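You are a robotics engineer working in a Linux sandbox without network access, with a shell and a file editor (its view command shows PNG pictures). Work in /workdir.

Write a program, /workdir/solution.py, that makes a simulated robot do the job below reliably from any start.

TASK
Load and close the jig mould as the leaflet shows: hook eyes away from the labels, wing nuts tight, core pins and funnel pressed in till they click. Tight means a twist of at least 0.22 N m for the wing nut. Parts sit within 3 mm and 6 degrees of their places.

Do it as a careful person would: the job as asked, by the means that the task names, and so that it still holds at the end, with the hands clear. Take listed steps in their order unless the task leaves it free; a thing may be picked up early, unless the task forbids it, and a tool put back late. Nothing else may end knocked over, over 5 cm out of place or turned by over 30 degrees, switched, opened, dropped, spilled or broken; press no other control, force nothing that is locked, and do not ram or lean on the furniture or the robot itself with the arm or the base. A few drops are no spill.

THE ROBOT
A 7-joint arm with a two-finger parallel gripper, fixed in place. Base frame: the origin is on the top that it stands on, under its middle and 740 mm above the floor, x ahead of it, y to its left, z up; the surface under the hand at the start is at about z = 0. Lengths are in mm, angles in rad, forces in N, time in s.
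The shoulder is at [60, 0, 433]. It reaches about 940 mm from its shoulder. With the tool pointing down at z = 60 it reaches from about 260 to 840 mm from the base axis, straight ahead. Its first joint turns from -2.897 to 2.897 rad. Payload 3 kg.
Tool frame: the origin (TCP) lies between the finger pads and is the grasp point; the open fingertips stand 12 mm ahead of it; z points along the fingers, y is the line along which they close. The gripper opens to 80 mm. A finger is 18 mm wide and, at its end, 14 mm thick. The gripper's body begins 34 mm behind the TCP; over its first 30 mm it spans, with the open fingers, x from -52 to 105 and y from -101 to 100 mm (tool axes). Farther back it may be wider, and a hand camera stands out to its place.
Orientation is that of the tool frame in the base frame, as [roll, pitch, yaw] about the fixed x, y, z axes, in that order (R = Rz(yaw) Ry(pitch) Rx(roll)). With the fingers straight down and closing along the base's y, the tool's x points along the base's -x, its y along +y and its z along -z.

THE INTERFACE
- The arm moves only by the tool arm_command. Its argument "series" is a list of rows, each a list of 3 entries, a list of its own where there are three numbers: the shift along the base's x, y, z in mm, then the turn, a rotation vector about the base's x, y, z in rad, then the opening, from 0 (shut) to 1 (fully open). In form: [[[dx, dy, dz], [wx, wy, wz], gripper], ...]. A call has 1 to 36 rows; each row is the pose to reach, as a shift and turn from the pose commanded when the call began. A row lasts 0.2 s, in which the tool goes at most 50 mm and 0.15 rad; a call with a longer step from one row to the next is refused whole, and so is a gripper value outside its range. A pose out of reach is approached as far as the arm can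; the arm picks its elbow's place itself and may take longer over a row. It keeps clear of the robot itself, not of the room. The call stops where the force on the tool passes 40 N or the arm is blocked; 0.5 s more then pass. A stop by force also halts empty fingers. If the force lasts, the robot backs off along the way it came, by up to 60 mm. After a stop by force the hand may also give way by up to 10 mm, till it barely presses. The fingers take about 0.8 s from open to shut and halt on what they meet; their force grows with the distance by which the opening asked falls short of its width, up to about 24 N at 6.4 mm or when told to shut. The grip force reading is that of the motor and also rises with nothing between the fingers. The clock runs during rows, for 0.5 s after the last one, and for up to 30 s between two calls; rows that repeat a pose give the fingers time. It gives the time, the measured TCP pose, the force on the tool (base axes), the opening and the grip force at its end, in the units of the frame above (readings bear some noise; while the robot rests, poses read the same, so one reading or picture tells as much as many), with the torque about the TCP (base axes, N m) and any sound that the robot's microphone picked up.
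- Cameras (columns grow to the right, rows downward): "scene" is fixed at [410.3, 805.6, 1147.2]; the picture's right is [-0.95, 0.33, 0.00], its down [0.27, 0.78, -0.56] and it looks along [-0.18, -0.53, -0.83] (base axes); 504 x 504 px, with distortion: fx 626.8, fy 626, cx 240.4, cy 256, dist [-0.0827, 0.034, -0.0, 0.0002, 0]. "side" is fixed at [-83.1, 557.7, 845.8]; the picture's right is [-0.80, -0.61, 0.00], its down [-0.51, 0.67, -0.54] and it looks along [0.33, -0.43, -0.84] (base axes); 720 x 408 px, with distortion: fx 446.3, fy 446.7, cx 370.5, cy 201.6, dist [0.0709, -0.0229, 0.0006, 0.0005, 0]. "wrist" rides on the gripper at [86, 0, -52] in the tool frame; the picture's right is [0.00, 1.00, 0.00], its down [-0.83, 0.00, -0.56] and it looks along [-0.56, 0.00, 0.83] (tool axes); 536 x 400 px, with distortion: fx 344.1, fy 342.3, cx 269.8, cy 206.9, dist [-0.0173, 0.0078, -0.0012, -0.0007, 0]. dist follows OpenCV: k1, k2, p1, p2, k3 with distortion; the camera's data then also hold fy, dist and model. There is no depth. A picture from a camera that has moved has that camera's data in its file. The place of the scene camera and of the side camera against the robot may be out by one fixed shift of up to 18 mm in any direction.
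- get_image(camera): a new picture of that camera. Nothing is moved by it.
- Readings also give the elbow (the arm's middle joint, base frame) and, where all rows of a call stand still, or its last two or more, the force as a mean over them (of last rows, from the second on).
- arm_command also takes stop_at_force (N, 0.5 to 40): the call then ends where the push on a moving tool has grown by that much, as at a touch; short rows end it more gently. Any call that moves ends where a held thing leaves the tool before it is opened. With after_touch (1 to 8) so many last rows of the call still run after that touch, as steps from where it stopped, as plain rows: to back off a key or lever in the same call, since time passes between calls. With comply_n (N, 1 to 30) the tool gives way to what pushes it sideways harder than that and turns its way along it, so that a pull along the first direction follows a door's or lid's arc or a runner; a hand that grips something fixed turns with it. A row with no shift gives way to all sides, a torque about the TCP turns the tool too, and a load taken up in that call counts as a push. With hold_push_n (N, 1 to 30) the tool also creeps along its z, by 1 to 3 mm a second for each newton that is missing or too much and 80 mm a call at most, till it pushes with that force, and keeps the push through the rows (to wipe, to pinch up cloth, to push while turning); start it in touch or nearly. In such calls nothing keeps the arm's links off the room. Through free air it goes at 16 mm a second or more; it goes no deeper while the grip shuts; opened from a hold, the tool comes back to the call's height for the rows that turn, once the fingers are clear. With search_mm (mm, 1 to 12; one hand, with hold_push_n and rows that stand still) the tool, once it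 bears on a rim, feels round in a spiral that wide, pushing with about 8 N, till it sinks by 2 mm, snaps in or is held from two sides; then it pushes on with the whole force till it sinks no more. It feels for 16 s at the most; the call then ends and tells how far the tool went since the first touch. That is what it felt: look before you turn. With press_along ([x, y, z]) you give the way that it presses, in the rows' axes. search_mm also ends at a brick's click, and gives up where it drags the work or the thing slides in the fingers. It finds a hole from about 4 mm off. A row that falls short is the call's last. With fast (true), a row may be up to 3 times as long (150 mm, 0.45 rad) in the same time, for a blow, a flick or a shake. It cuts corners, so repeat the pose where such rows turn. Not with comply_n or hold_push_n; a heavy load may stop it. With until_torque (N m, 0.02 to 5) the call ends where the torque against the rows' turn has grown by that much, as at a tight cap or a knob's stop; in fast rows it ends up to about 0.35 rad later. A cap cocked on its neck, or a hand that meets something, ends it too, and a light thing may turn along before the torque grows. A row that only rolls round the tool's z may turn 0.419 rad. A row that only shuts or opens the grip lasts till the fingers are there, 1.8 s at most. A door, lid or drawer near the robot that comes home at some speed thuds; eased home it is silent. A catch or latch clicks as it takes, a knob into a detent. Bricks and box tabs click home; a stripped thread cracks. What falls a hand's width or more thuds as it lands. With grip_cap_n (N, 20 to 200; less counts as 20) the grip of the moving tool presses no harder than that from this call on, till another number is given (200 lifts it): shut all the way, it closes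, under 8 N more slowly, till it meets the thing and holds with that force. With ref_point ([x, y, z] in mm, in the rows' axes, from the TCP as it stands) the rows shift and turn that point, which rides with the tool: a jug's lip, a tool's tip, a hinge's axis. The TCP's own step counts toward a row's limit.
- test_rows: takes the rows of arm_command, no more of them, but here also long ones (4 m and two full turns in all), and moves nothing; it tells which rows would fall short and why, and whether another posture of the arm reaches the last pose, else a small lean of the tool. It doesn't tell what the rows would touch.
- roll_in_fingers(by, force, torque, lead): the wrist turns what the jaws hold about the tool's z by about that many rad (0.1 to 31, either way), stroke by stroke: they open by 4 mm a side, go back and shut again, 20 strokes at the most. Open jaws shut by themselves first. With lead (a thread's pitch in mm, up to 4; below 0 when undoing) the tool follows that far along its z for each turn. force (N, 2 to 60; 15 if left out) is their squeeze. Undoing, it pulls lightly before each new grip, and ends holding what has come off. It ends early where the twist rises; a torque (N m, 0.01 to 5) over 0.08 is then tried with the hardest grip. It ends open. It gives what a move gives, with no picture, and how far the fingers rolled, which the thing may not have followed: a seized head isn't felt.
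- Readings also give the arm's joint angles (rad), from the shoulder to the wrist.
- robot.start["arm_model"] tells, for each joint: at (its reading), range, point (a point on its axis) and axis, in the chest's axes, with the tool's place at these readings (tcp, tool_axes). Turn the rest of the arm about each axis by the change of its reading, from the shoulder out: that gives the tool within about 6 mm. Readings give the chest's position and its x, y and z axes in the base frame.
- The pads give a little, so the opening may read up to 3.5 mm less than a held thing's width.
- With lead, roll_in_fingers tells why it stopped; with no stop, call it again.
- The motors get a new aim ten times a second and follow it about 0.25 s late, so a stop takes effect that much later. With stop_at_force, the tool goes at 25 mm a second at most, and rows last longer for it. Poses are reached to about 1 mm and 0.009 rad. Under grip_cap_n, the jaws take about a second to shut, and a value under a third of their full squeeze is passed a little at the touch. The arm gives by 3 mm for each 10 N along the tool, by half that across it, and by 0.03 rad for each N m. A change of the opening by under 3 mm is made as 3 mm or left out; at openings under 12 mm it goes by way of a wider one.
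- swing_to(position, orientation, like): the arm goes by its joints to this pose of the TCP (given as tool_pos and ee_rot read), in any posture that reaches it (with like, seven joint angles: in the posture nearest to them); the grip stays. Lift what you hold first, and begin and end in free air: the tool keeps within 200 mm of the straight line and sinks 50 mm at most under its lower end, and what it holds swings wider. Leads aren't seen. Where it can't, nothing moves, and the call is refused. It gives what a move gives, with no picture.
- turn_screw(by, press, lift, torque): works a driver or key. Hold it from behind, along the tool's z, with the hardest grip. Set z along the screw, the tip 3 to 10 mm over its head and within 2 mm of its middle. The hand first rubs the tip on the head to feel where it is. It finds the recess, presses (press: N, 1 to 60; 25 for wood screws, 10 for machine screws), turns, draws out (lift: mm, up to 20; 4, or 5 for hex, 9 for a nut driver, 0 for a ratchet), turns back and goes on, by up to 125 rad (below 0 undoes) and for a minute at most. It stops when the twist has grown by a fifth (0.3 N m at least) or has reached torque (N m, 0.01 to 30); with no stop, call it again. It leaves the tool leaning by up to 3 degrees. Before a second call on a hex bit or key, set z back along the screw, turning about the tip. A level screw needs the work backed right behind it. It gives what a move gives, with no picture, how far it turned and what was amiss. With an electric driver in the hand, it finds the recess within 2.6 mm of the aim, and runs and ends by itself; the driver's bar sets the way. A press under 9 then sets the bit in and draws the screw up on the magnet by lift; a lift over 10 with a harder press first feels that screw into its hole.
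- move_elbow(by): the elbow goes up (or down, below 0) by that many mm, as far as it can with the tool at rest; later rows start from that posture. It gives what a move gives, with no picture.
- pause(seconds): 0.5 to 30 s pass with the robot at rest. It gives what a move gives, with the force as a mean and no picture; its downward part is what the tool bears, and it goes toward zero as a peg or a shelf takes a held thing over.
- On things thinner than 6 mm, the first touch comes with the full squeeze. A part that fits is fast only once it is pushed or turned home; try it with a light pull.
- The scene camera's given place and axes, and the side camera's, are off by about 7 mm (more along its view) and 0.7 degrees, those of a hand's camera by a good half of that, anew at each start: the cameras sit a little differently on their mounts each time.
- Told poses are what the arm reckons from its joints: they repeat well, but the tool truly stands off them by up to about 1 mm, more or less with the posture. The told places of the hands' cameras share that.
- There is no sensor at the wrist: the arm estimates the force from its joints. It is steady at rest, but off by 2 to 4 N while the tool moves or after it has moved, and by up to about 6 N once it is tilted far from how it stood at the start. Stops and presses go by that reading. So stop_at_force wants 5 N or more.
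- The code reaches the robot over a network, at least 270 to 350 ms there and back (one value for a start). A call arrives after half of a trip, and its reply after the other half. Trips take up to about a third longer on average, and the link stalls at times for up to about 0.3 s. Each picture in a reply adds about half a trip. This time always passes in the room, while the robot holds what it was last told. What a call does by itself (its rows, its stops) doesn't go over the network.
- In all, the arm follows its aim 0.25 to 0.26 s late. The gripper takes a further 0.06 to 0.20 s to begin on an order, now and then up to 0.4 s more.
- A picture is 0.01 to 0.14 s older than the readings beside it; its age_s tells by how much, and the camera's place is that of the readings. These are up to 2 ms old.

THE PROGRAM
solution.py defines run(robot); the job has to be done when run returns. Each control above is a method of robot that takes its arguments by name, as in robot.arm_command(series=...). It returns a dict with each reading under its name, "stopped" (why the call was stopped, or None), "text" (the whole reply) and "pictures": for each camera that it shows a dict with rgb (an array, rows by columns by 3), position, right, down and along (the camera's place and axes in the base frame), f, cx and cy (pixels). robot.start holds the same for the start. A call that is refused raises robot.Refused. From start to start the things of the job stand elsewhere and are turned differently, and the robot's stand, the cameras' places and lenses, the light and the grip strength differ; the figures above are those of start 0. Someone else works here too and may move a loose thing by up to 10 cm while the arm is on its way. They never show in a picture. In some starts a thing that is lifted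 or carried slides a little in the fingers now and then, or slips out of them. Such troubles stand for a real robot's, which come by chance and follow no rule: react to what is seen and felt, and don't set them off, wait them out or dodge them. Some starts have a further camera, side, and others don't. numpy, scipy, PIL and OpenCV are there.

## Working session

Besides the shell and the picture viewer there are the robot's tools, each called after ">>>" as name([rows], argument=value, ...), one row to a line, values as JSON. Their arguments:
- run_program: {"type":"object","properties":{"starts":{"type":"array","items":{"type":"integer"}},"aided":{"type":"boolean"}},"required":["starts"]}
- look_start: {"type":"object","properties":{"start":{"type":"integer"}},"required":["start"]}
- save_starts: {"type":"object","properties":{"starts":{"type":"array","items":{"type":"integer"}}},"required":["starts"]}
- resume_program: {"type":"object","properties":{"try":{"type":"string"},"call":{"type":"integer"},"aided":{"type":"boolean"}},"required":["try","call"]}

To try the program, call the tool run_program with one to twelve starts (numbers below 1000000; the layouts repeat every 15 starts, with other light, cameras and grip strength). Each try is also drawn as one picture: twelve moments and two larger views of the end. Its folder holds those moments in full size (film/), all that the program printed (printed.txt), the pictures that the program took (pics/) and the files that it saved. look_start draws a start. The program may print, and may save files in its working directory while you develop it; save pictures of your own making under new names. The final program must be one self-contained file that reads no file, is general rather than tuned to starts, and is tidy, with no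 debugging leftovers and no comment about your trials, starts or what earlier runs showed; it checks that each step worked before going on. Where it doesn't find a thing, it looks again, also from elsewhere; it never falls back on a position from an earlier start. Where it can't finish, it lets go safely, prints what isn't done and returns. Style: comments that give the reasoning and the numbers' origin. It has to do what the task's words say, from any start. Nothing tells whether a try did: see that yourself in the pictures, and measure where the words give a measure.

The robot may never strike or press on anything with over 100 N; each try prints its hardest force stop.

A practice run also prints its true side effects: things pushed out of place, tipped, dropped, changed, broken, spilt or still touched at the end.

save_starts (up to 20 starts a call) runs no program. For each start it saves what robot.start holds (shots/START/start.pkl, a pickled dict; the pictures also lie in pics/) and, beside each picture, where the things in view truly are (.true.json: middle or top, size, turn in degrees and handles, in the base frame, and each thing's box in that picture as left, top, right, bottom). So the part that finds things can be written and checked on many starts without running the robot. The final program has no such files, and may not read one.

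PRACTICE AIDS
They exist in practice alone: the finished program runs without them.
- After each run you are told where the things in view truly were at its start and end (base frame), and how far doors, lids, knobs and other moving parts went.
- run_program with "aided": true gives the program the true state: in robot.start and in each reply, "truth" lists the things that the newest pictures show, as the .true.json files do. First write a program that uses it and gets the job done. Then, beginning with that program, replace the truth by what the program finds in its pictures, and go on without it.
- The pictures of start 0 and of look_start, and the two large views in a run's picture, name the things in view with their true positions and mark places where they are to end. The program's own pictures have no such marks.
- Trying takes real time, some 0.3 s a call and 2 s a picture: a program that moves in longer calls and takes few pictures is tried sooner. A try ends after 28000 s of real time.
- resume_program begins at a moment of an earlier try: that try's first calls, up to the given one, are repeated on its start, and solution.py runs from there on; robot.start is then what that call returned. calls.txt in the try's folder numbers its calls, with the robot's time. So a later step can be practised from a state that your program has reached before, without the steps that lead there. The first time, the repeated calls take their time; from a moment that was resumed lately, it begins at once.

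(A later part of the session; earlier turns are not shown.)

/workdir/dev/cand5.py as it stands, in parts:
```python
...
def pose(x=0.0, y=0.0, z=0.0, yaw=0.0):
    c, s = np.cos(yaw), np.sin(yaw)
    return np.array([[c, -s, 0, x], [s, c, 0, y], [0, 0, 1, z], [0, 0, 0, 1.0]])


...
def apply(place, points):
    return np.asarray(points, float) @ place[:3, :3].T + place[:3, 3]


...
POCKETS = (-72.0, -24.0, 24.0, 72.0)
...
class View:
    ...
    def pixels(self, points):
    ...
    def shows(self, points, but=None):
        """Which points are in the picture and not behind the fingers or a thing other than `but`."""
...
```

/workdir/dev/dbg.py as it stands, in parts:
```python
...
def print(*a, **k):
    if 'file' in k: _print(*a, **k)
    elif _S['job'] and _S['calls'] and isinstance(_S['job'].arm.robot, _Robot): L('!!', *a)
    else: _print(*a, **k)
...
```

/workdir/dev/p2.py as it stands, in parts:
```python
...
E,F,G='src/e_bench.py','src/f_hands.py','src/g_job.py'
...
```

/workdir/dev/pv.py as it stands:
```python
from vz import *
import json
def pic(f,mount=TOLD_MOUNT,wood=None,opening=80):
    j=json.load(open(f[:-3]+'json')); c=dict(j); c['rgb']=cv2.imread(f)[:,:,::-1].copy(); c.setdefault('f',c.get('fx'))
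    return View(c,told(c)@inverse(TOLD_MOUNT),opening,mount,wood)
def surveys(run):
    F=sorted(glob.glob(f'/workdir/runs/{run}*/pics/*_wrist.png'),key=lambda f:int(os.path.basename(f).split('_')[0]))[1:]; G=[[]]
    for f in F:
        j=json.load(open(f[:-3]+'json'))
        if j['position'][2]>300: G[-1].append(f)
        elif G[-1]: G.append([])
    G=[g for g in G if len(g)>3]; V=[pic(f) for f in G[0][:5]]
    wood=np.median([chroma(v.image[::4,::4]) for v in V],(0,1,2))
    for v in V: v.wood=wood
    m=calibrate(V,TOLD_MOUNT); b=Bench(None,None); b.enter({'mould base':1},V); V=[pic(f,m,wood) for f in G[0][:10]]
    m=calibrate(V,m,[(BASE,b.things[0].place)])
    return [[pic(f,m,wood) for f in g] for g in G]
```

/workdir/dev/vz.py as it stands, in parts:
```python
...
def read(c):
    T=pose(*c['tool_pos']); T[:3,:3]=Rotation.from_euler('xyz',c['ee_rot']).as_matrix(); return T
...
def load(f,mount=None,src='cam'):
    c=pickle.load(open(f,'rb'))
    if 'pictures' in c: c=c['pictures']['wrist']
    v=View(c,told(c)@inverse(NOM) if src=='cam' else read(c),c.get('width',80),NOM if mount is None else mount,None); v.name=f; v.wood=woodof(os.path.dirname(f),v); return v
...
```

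View /workdir/runs/057_start238/film.png

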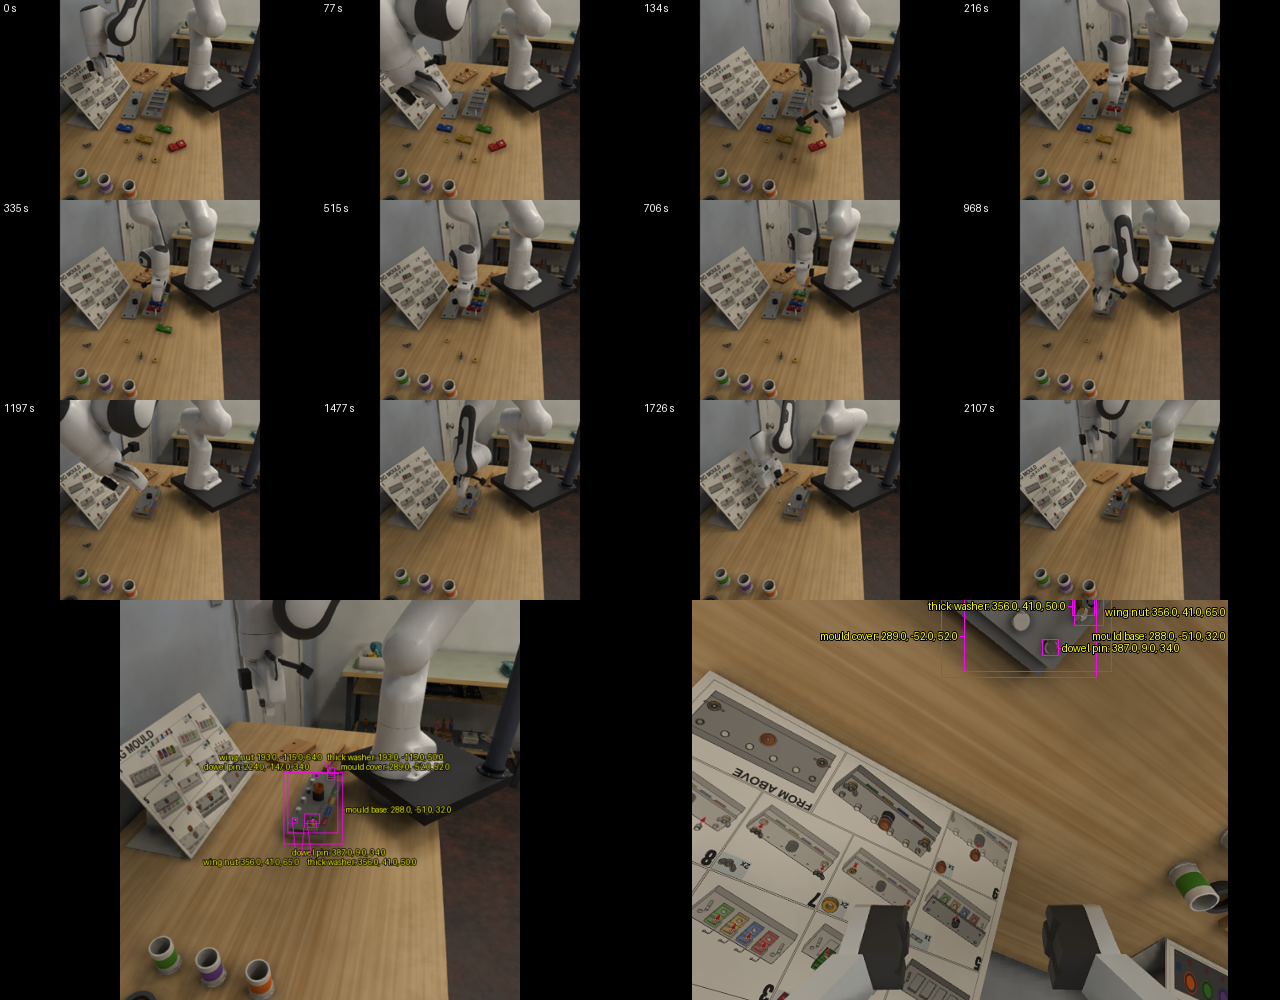

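```bash
cd /workdir/dev; cat > t67.py <<'E'
from pv import *
import glob
S={226:(267,77,-90),227:(287,-53,-136),228:(288,-57,-135),229:(259,74,-92),231:(245,-335,-90),232:(245,-335,-90),233:(267,75,-94),237:(246,65,-91),238:(288,-51,-136),239:(289,-55,-132)}
ends=[]
for s,(x,y,a) in S.items():
    d=f'/workdir/runs/057_start{s}'
    f=sorted(glob.glob(d+'/film/11_*'))[0]; im=cv2.imread(f)
    j=sorted(glob.glob(d+'/pics/*_scene.json'))
    c=json.load(open(j[0])); v=np.array([x,y,45.])-c['position']; fx=c.get('f',c.get('fx'))
    k=im.shape[1]/cv2.imread(j[0][:-4]+'png').shape[1]
    u=k*(c['cx']+fx*(v@c['right'])/(v@c['along'])); w=k*(c['cy']+fx*(v@c['down'])/(v@c['along'])); r=int(k*fx*150/np.linalg.norm(v))
    t=cv2.getRectSubPix(im,(2*r,2*r),(float(u),float(w))); t=cv2.resize(t,(400,400),interpolation=cv2.INTER_CUBIC)
    t=np.clip(t*(110/t.mean()),0,255).astype(np.uint8); cv2.putText(t,str(s),(5,22),0,.7,(0,255,255),2); ends.append(t)
ends+=[np.zeros_like(ends[0])]*2
cv2.imwrite('/workdir/view/ends057.png',np.vstack([np.hstack(ends[i:i+4]) for i in (0,4,8)]))
# wrist pictures: the last one that shows the four pockets open, and the last close one of the run
S0={226:(245,65,-90),227:(290,-56,-135),228:(290,-57,-135),229:(245,65,-90),231:(245,-335,-90),232:(245,-335,-90),233:(245,65,-90),237:(245,65,-90),238:(290,-56,-135),239:(290,-57,-135)}
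def flat(v,P,z):
    g=np.stack(np.meshgrid(np.arange(-135,135,.5),np.arange(60,-60,-.5)),-1); pts=apply(P,np.c_[g.reshape(-1,2),np.full(g.size//2,z)])
    px=v.pixels(pts); px=px[0] if isinstance(px,tuple) else px
    m=np.asarray(px,np.float32).reshape(*g.shape); return cv2.remap(np.ascontiguousarray(v.picture['rgb'][:,:,::-1]),m[...,0],m[...,1],cv2.INTER_CUBIC)
out=[]
for s,(x,y,a) in S0.items():
    P=pose(x,y,0,np.radians(a)); F=sorted(glob.glob(f'/workdir/runs/057_start{s}/pics/*_wrist.png'),key=lambda f:int(os.path.basename(f).split('_')[0]))
    best=None
    for f in F[1:]:
        v=pic(f,opening=20)
        if v.tool[2,3]>260: continue
        q=apply(P,[(px,py,33) for px in POCKETS for py in (-25,30)])
        if not v.shows(q).all(): continue
        im=flat(v,P,33); h=cv2.cvtColor(im,cv2.COLOR_BGR2HSV)
        sat=min(np.median(h[80:160,int((px+135)*2)-26:int((px+135)*2)+26,1]) for px in POCKETS)
        if sat>90: best=(f,im)
    im=best[1] if best else np.zeros((240,540,3),np.uint8); im=np.clip(im*(105/max(im[im>0].mean(),1)),0,255).astype(np.uint8) if best else im
    cv2.putText(im,f"{s} {os.path.basename(best[0]) if best else ''}",(5,18),0,.55,(0,255,255),2); out.append(im)
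cv2.imwrite('/workdir/view/pockets057.png',np.vstack([np.hstack(out[i:i+2]) for i in range(0,10,2)]))
E
timeout 550 python t67.py; ls -la ../view/ends057.png ../view/pockets057.png
```

```text
-rw-r--r-- 1 agent agent 1498349 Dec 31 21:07 ../view/ends057.png
-rw-r--r-- 1 agent agent 1487434 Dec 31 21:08 ../view/pockets057.png
```

View /workdir/view/ends057.png

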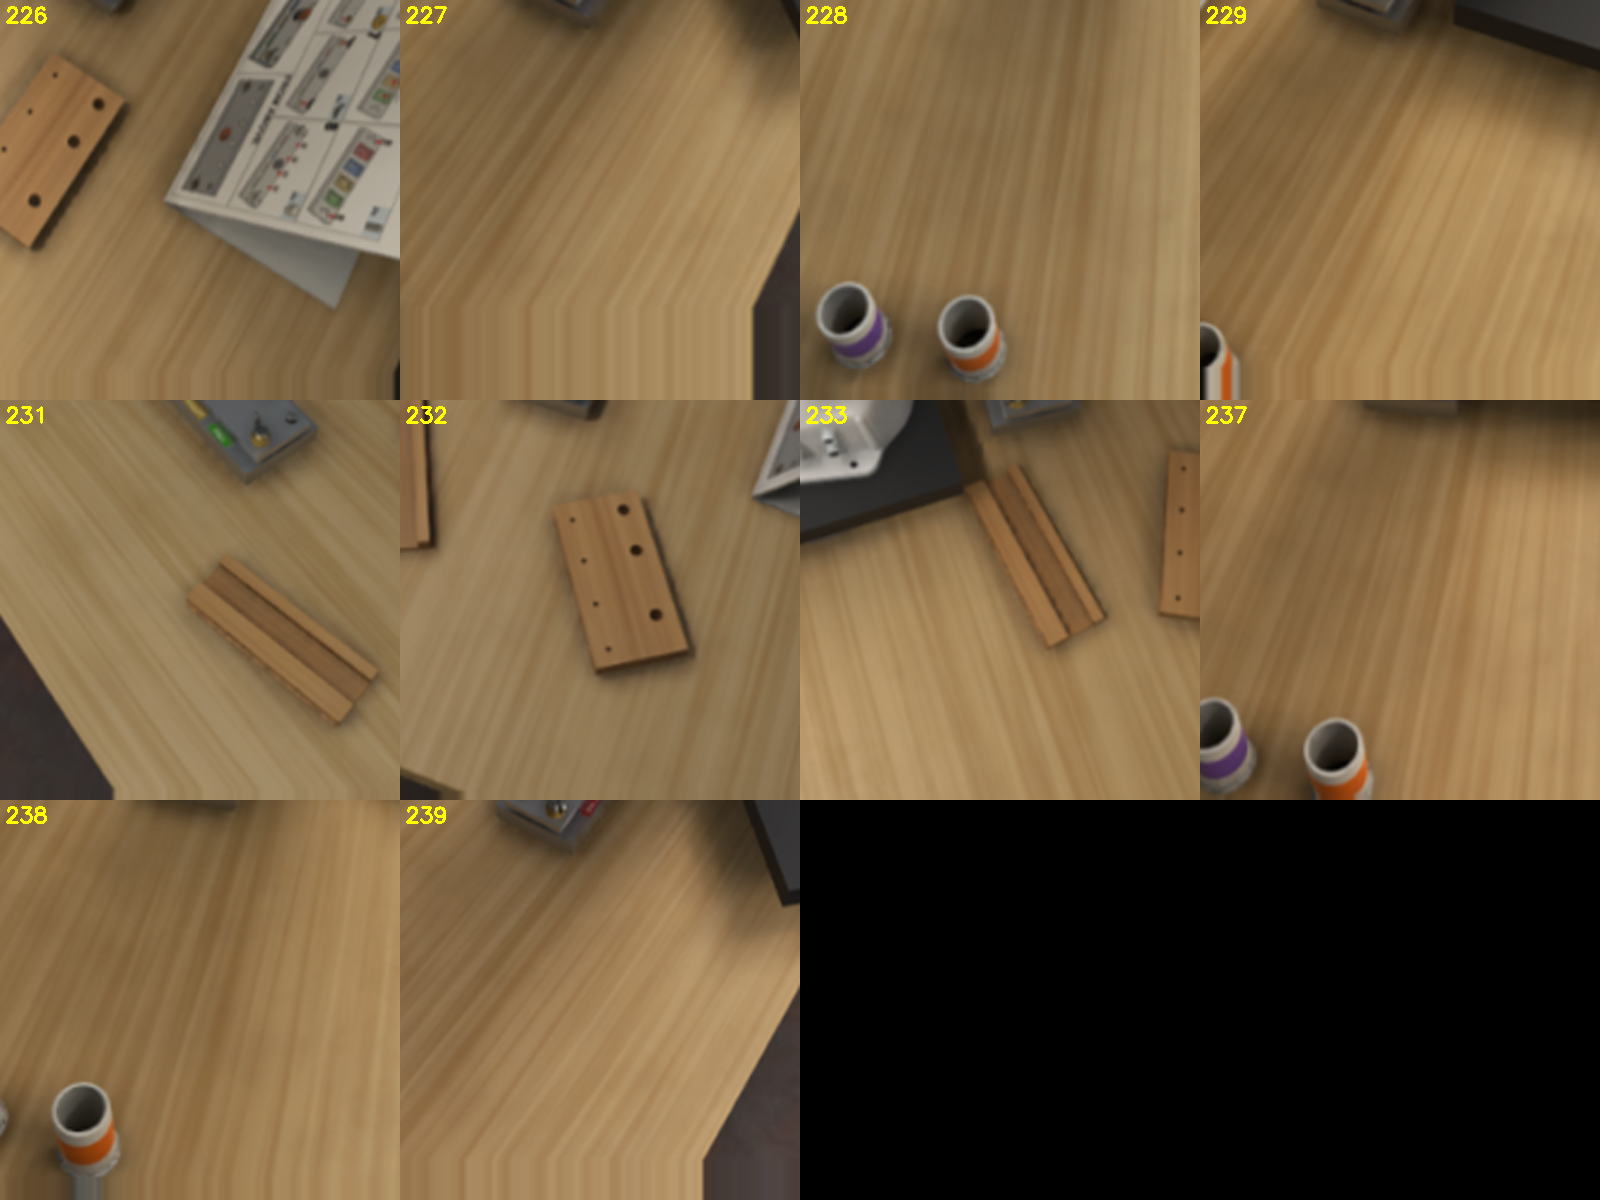

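View /workdir/view/pockets057.png

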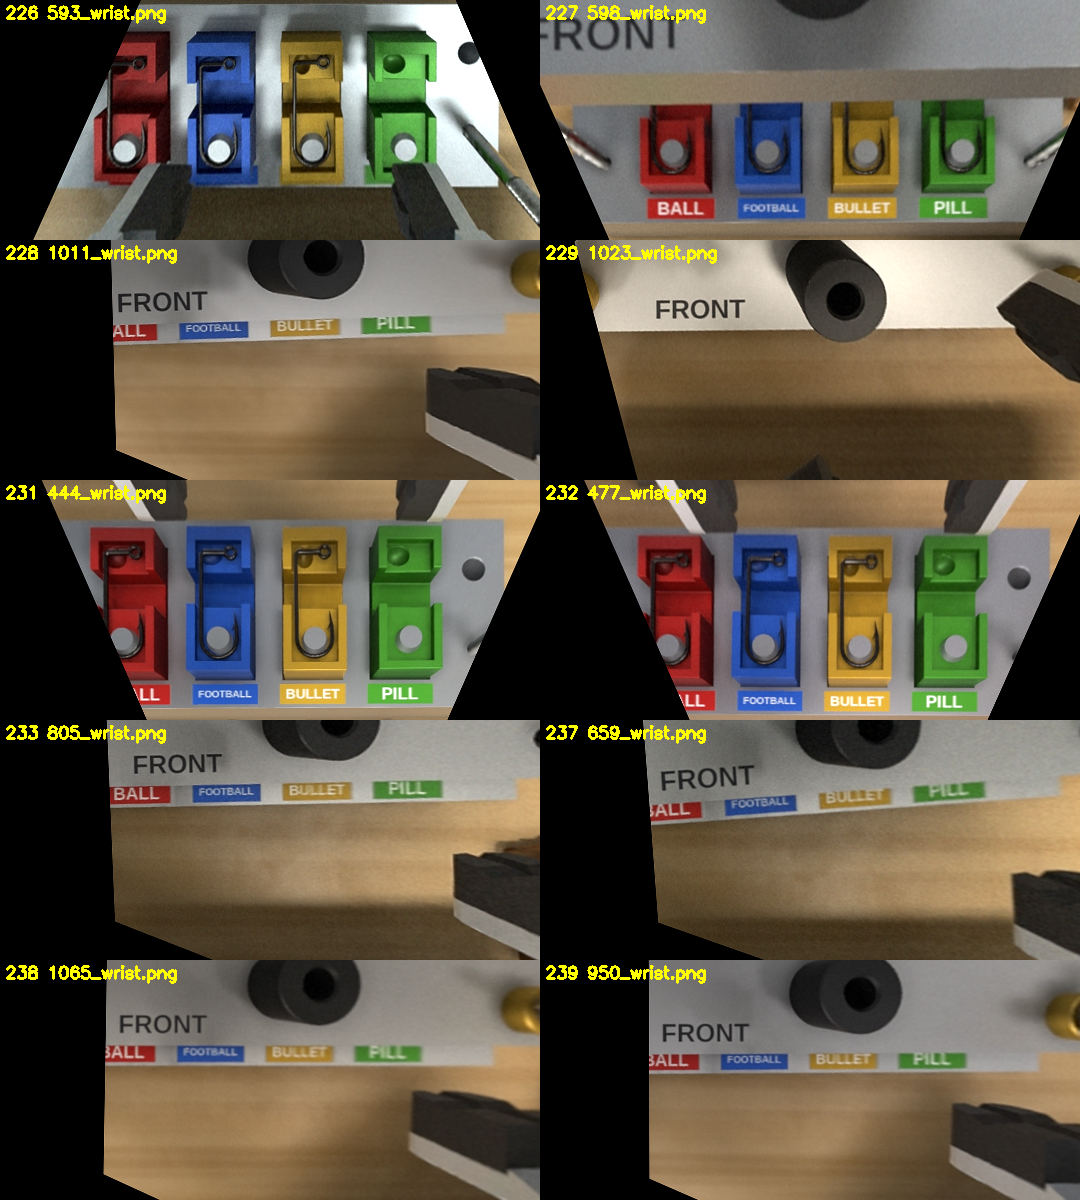

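```bash
cd /workdir/dev; python - <<'E'
s=open('t67.py').read()
s=s.replace("k=im.shape[1]/cv2.imread(j[0][:-4]+'png').shape[1]","k=im.shape[1]/504; print(im.shape,cv2.imread(j[0][:-4]+'png').shape,c['cx'],fx)")
s=s.replace("        if sat>90: best=(f,im)","""        hue=[np.median(h[80:160,int((px+135)*2)-26:int((px+135)*2)+26,0]) for px in POCKETS]
        if sat>90 and 95<hue[1]<125 and 40<hue[3]<80: best=(f,im)""")
s=s.replace("if not v.shows(q).all(): continue","if v.shows(q).sum()<5: continue")
open('t67.py','w').write(s)
E
python - <<'E'
import cv2,glob,json
d='/workdir/runs/057_start226'
print(cv2.imread(glob.glob(d+'/film/11_*')[0]).shape); j=sorted(glob.glob(d+'/pics/*_scene.json')); print(j, open(j[0]).read()[:500], cv2.imread(j[0][:-4]+'png').shape)
E
timeout 550 python t67.py
```

```text
(400, 640, 3)
['/workdir/runs/057_start226/pics/000_scene.json'] {"position": [417.3, -389.6, 904.9], "right": [0.8139, 0.5811, 0.0], "down": [0.5096, -0.7137, -0.4806], "along": [-0.2792, 0.3911, -0.877], "f": 435.6, "cx": 240.4, "cy": 256.0, "fy": 435.0, "dist": [-0.0827, 0.034, -0.0, 0.0002, 0], "model": "radial", "age_s": 0.032} (504, 504, 3)
(400, 640, 3) (504, 504, 3) 240.4 435.6
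(400, 640, 3) (504, 504, 3) 240.4 641.8
(400, 640, 3) (504, 504, 3) 240.4 403.8
(400, 640, 3) (504, 504, 3) 240.4 484.4
(400, 640, 3) (504, 504, 3) 240.4 502.7
(400, 640, 3) (504, 504, 3) 240.4 585.3
(400, 640, 3) (504, 504, 3) 240.4 452.6
(400, 640, 3) (504, 504, 3) 240.4 430.6
(400, 640, 3) (504, 504, 3) 240.4 452.3
(400, 640, 3) (504, 504, 3) 240.4 524.2
```

```bash
cd /workdir/dev; python - <<'E'
s=open('t67.py').read()
s=s.replace("k=im.shape[1]/504; print(im.shape,cv2.imread(j[0][:-4]+'png').shape,c['cx'],fx)","im=np.ascontiguousarray(im[:,120:520]); k=400/504")
open('t67.py','w').write(s)
E
timeout 550 python t67.py
```

```text
(no output)
```

View /workdir/view/ends057.png

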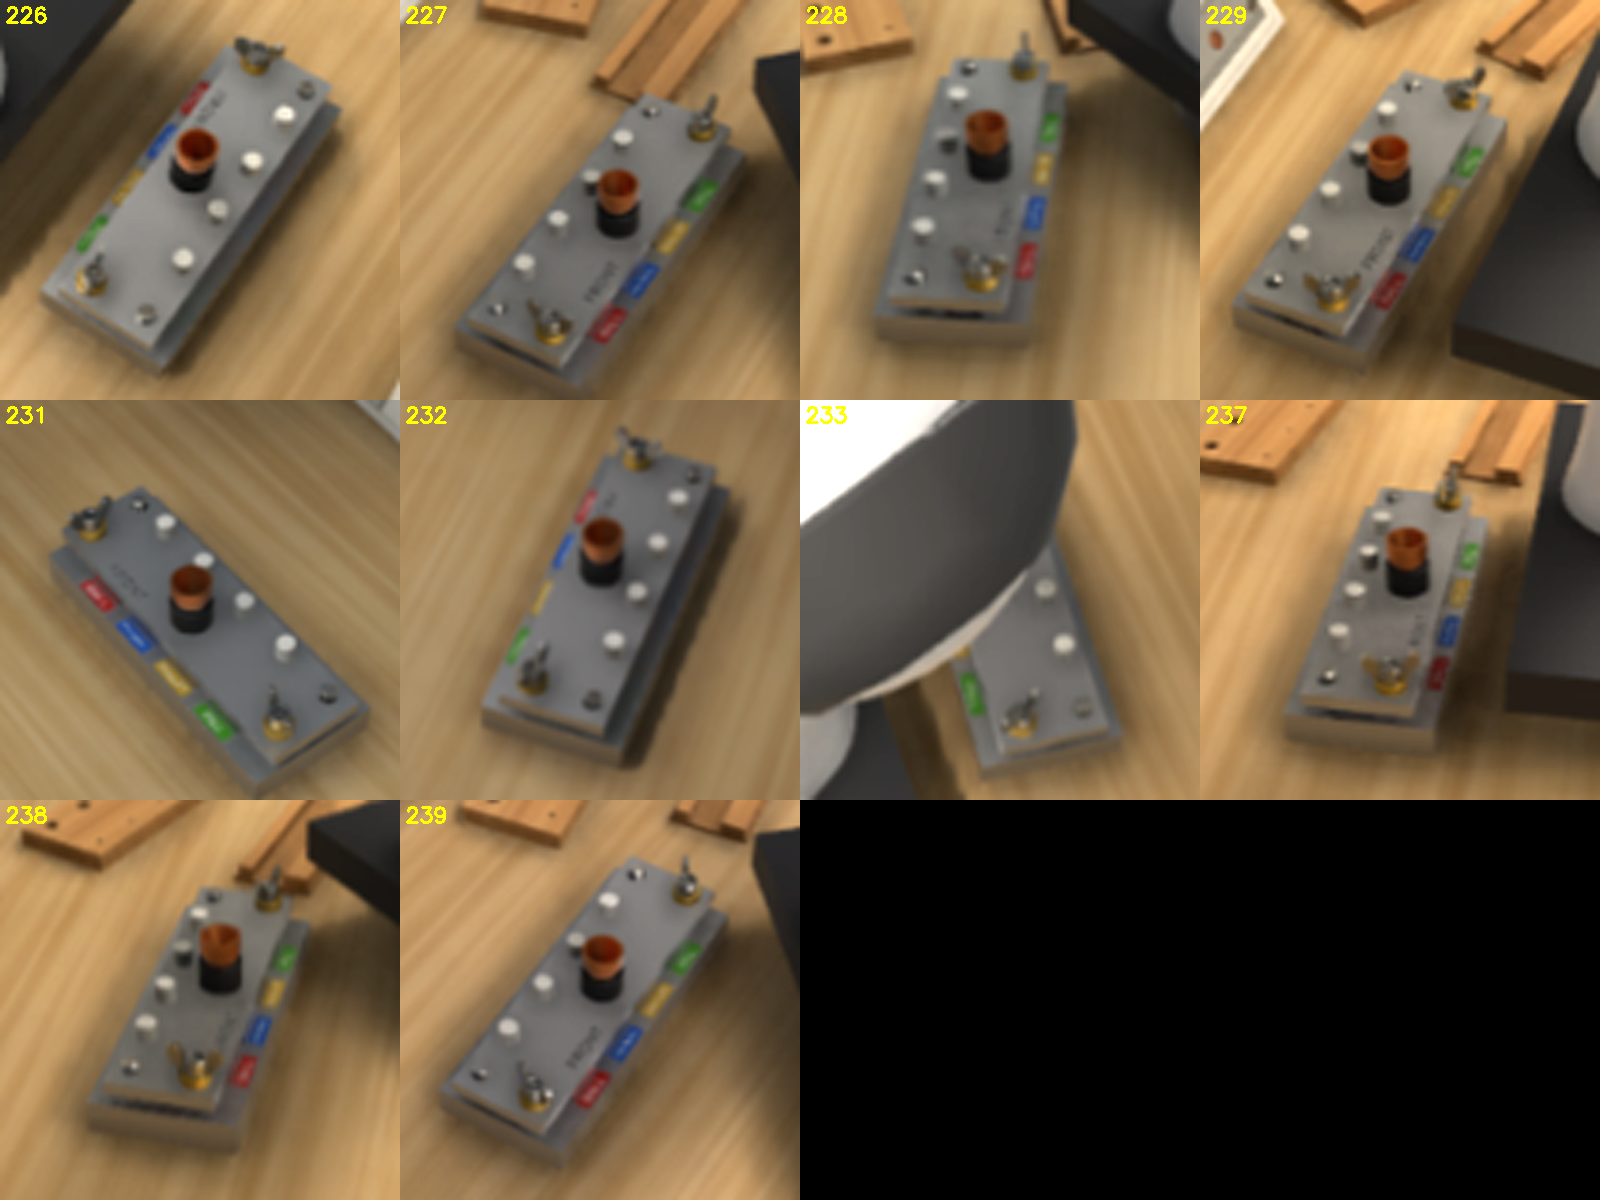

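View /workdir/view/pockets057.png

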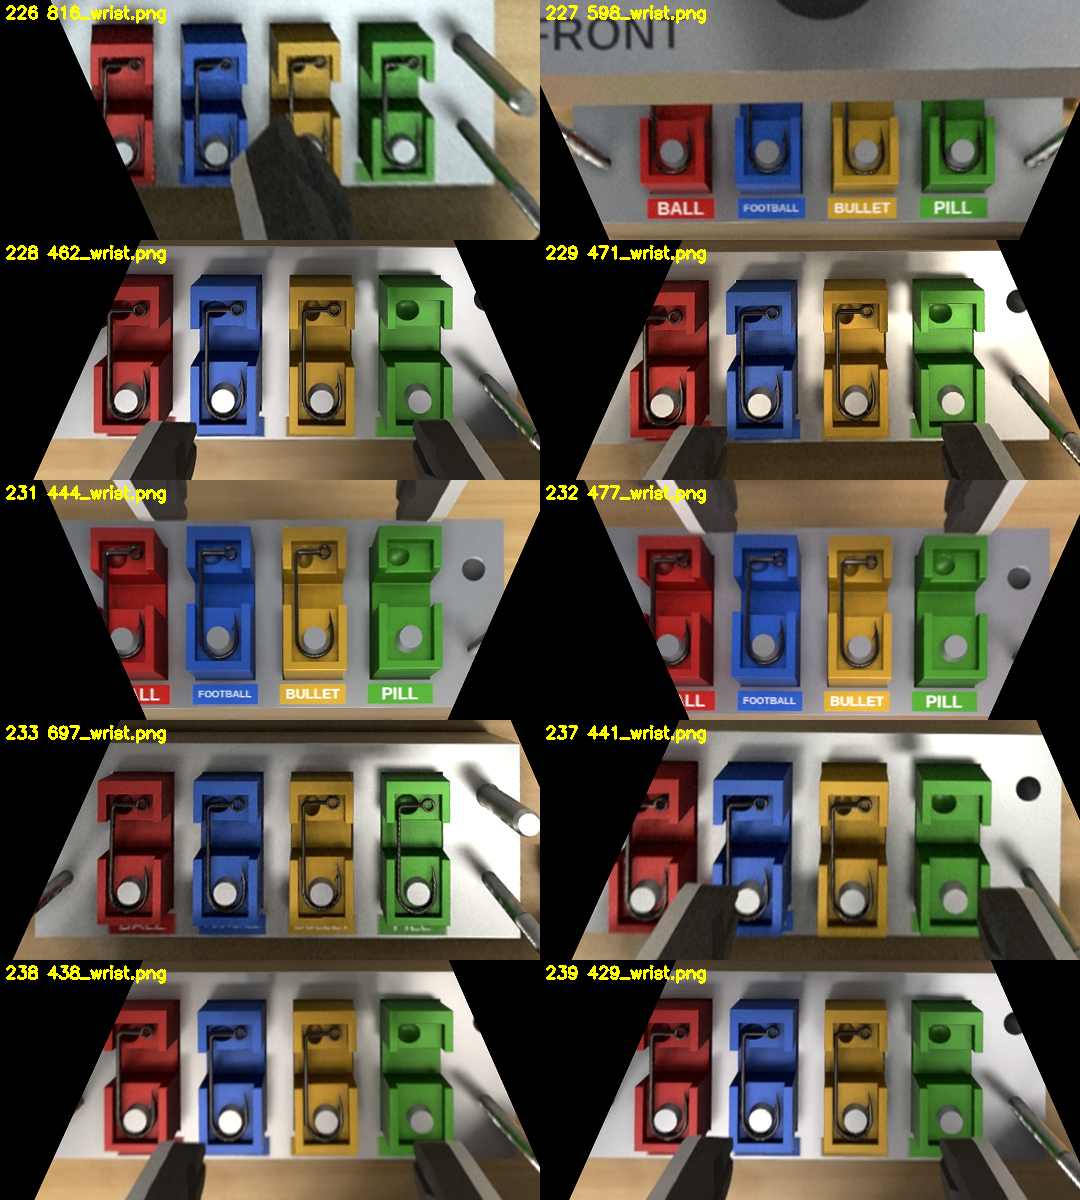

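```bash
cd /workdir/dev; python - <<'E'
import cv2,glob,os,numpy as np
F=sorted(glob.glob('/workdir/runs/057_start233/pics/*_wrist.png'),key=lambda f:int(os.path.basename(f).split('_')[0]))[-4:]
I=[cv2.putText(cv2.imread(f),os.path.basename(f),(5,20),0,.6,(0,255,255),2) for f in F]
film=cv2.imread('/workdir/runs/057_start233/film.png')[600:]
top=np.vstack([np.hstack(I[:2]),np.hstack(I[2:])]); top=np.pad(top,((0,0),(0,film.shape[1]-top.shape[1]),(0,0)))
cv2.imwrite('/workdir/view/end233.png',np.vstack([top,film]))
E
cd ..; grep -nE "open\(|pickle|truth|imwrite|imread|np\.(load|save)|TODO|debug|start [0-9]|trial run" solution.py; grep -n "^import\|^from\|print(" solution.py; wc -l solution.py; cat runs/057_start*/printed.txt | sed 's/in row [0-9]*//' | sort | uniq -c; grep -lc "left the tool" runs/057_start*/printed.txt | wc -l
```

```text
10:import contextlib
11:import itertools
13:import cv2
14:import numpy as np
15:from scipy.ndimage import map_coordinates
16:from scipy.spatial.transform import Rotation
2167:                    print(f"Trying again: {trouble}.")
2653:            print(f"Gave up on {name}: {trouble}.")
2660:    print(f"Not done: {', '.join(undone)}." if undone else "The mould is loaded and closed.")
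2660 solution.py
     10 The mould is loaded and closed.
      1 Trying again: the arm stopped : the arm was blocked.
     12 Trying again: the arm stopped : the held thing left the tool.
      1 Trying again: the core pin is not where it was.
      1 Trying again: the hook is not where it was.
      1 Trying again: the washer is not where it was.
      2 Trying again: the wing nut is not where it was.
5
```

View /workdir/view/end233.png

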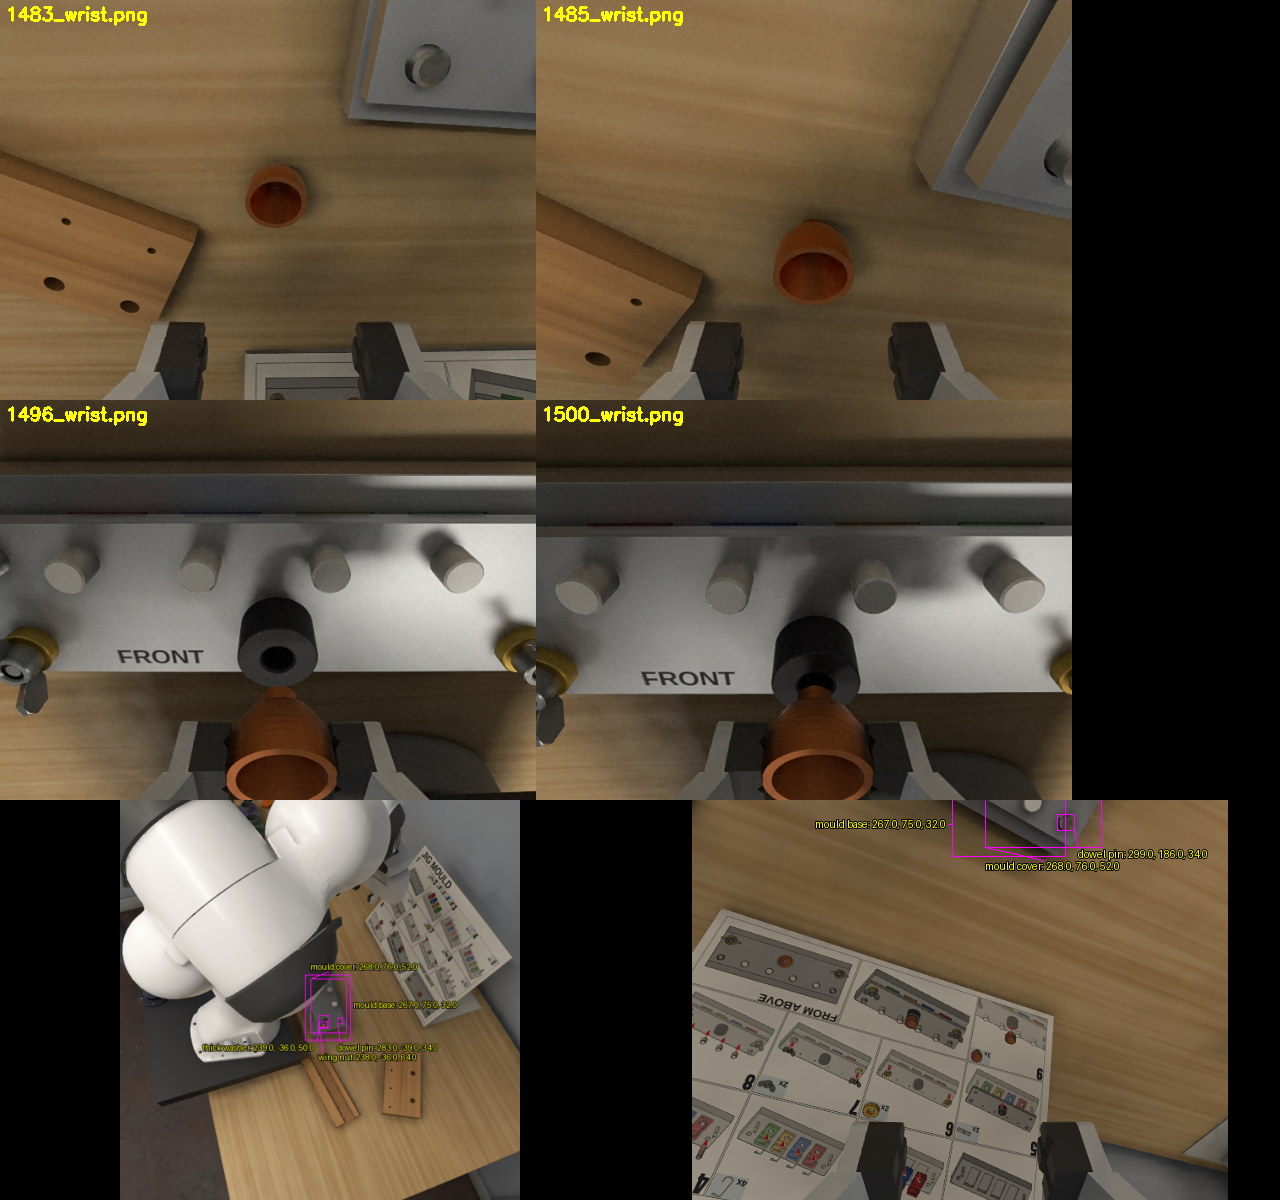

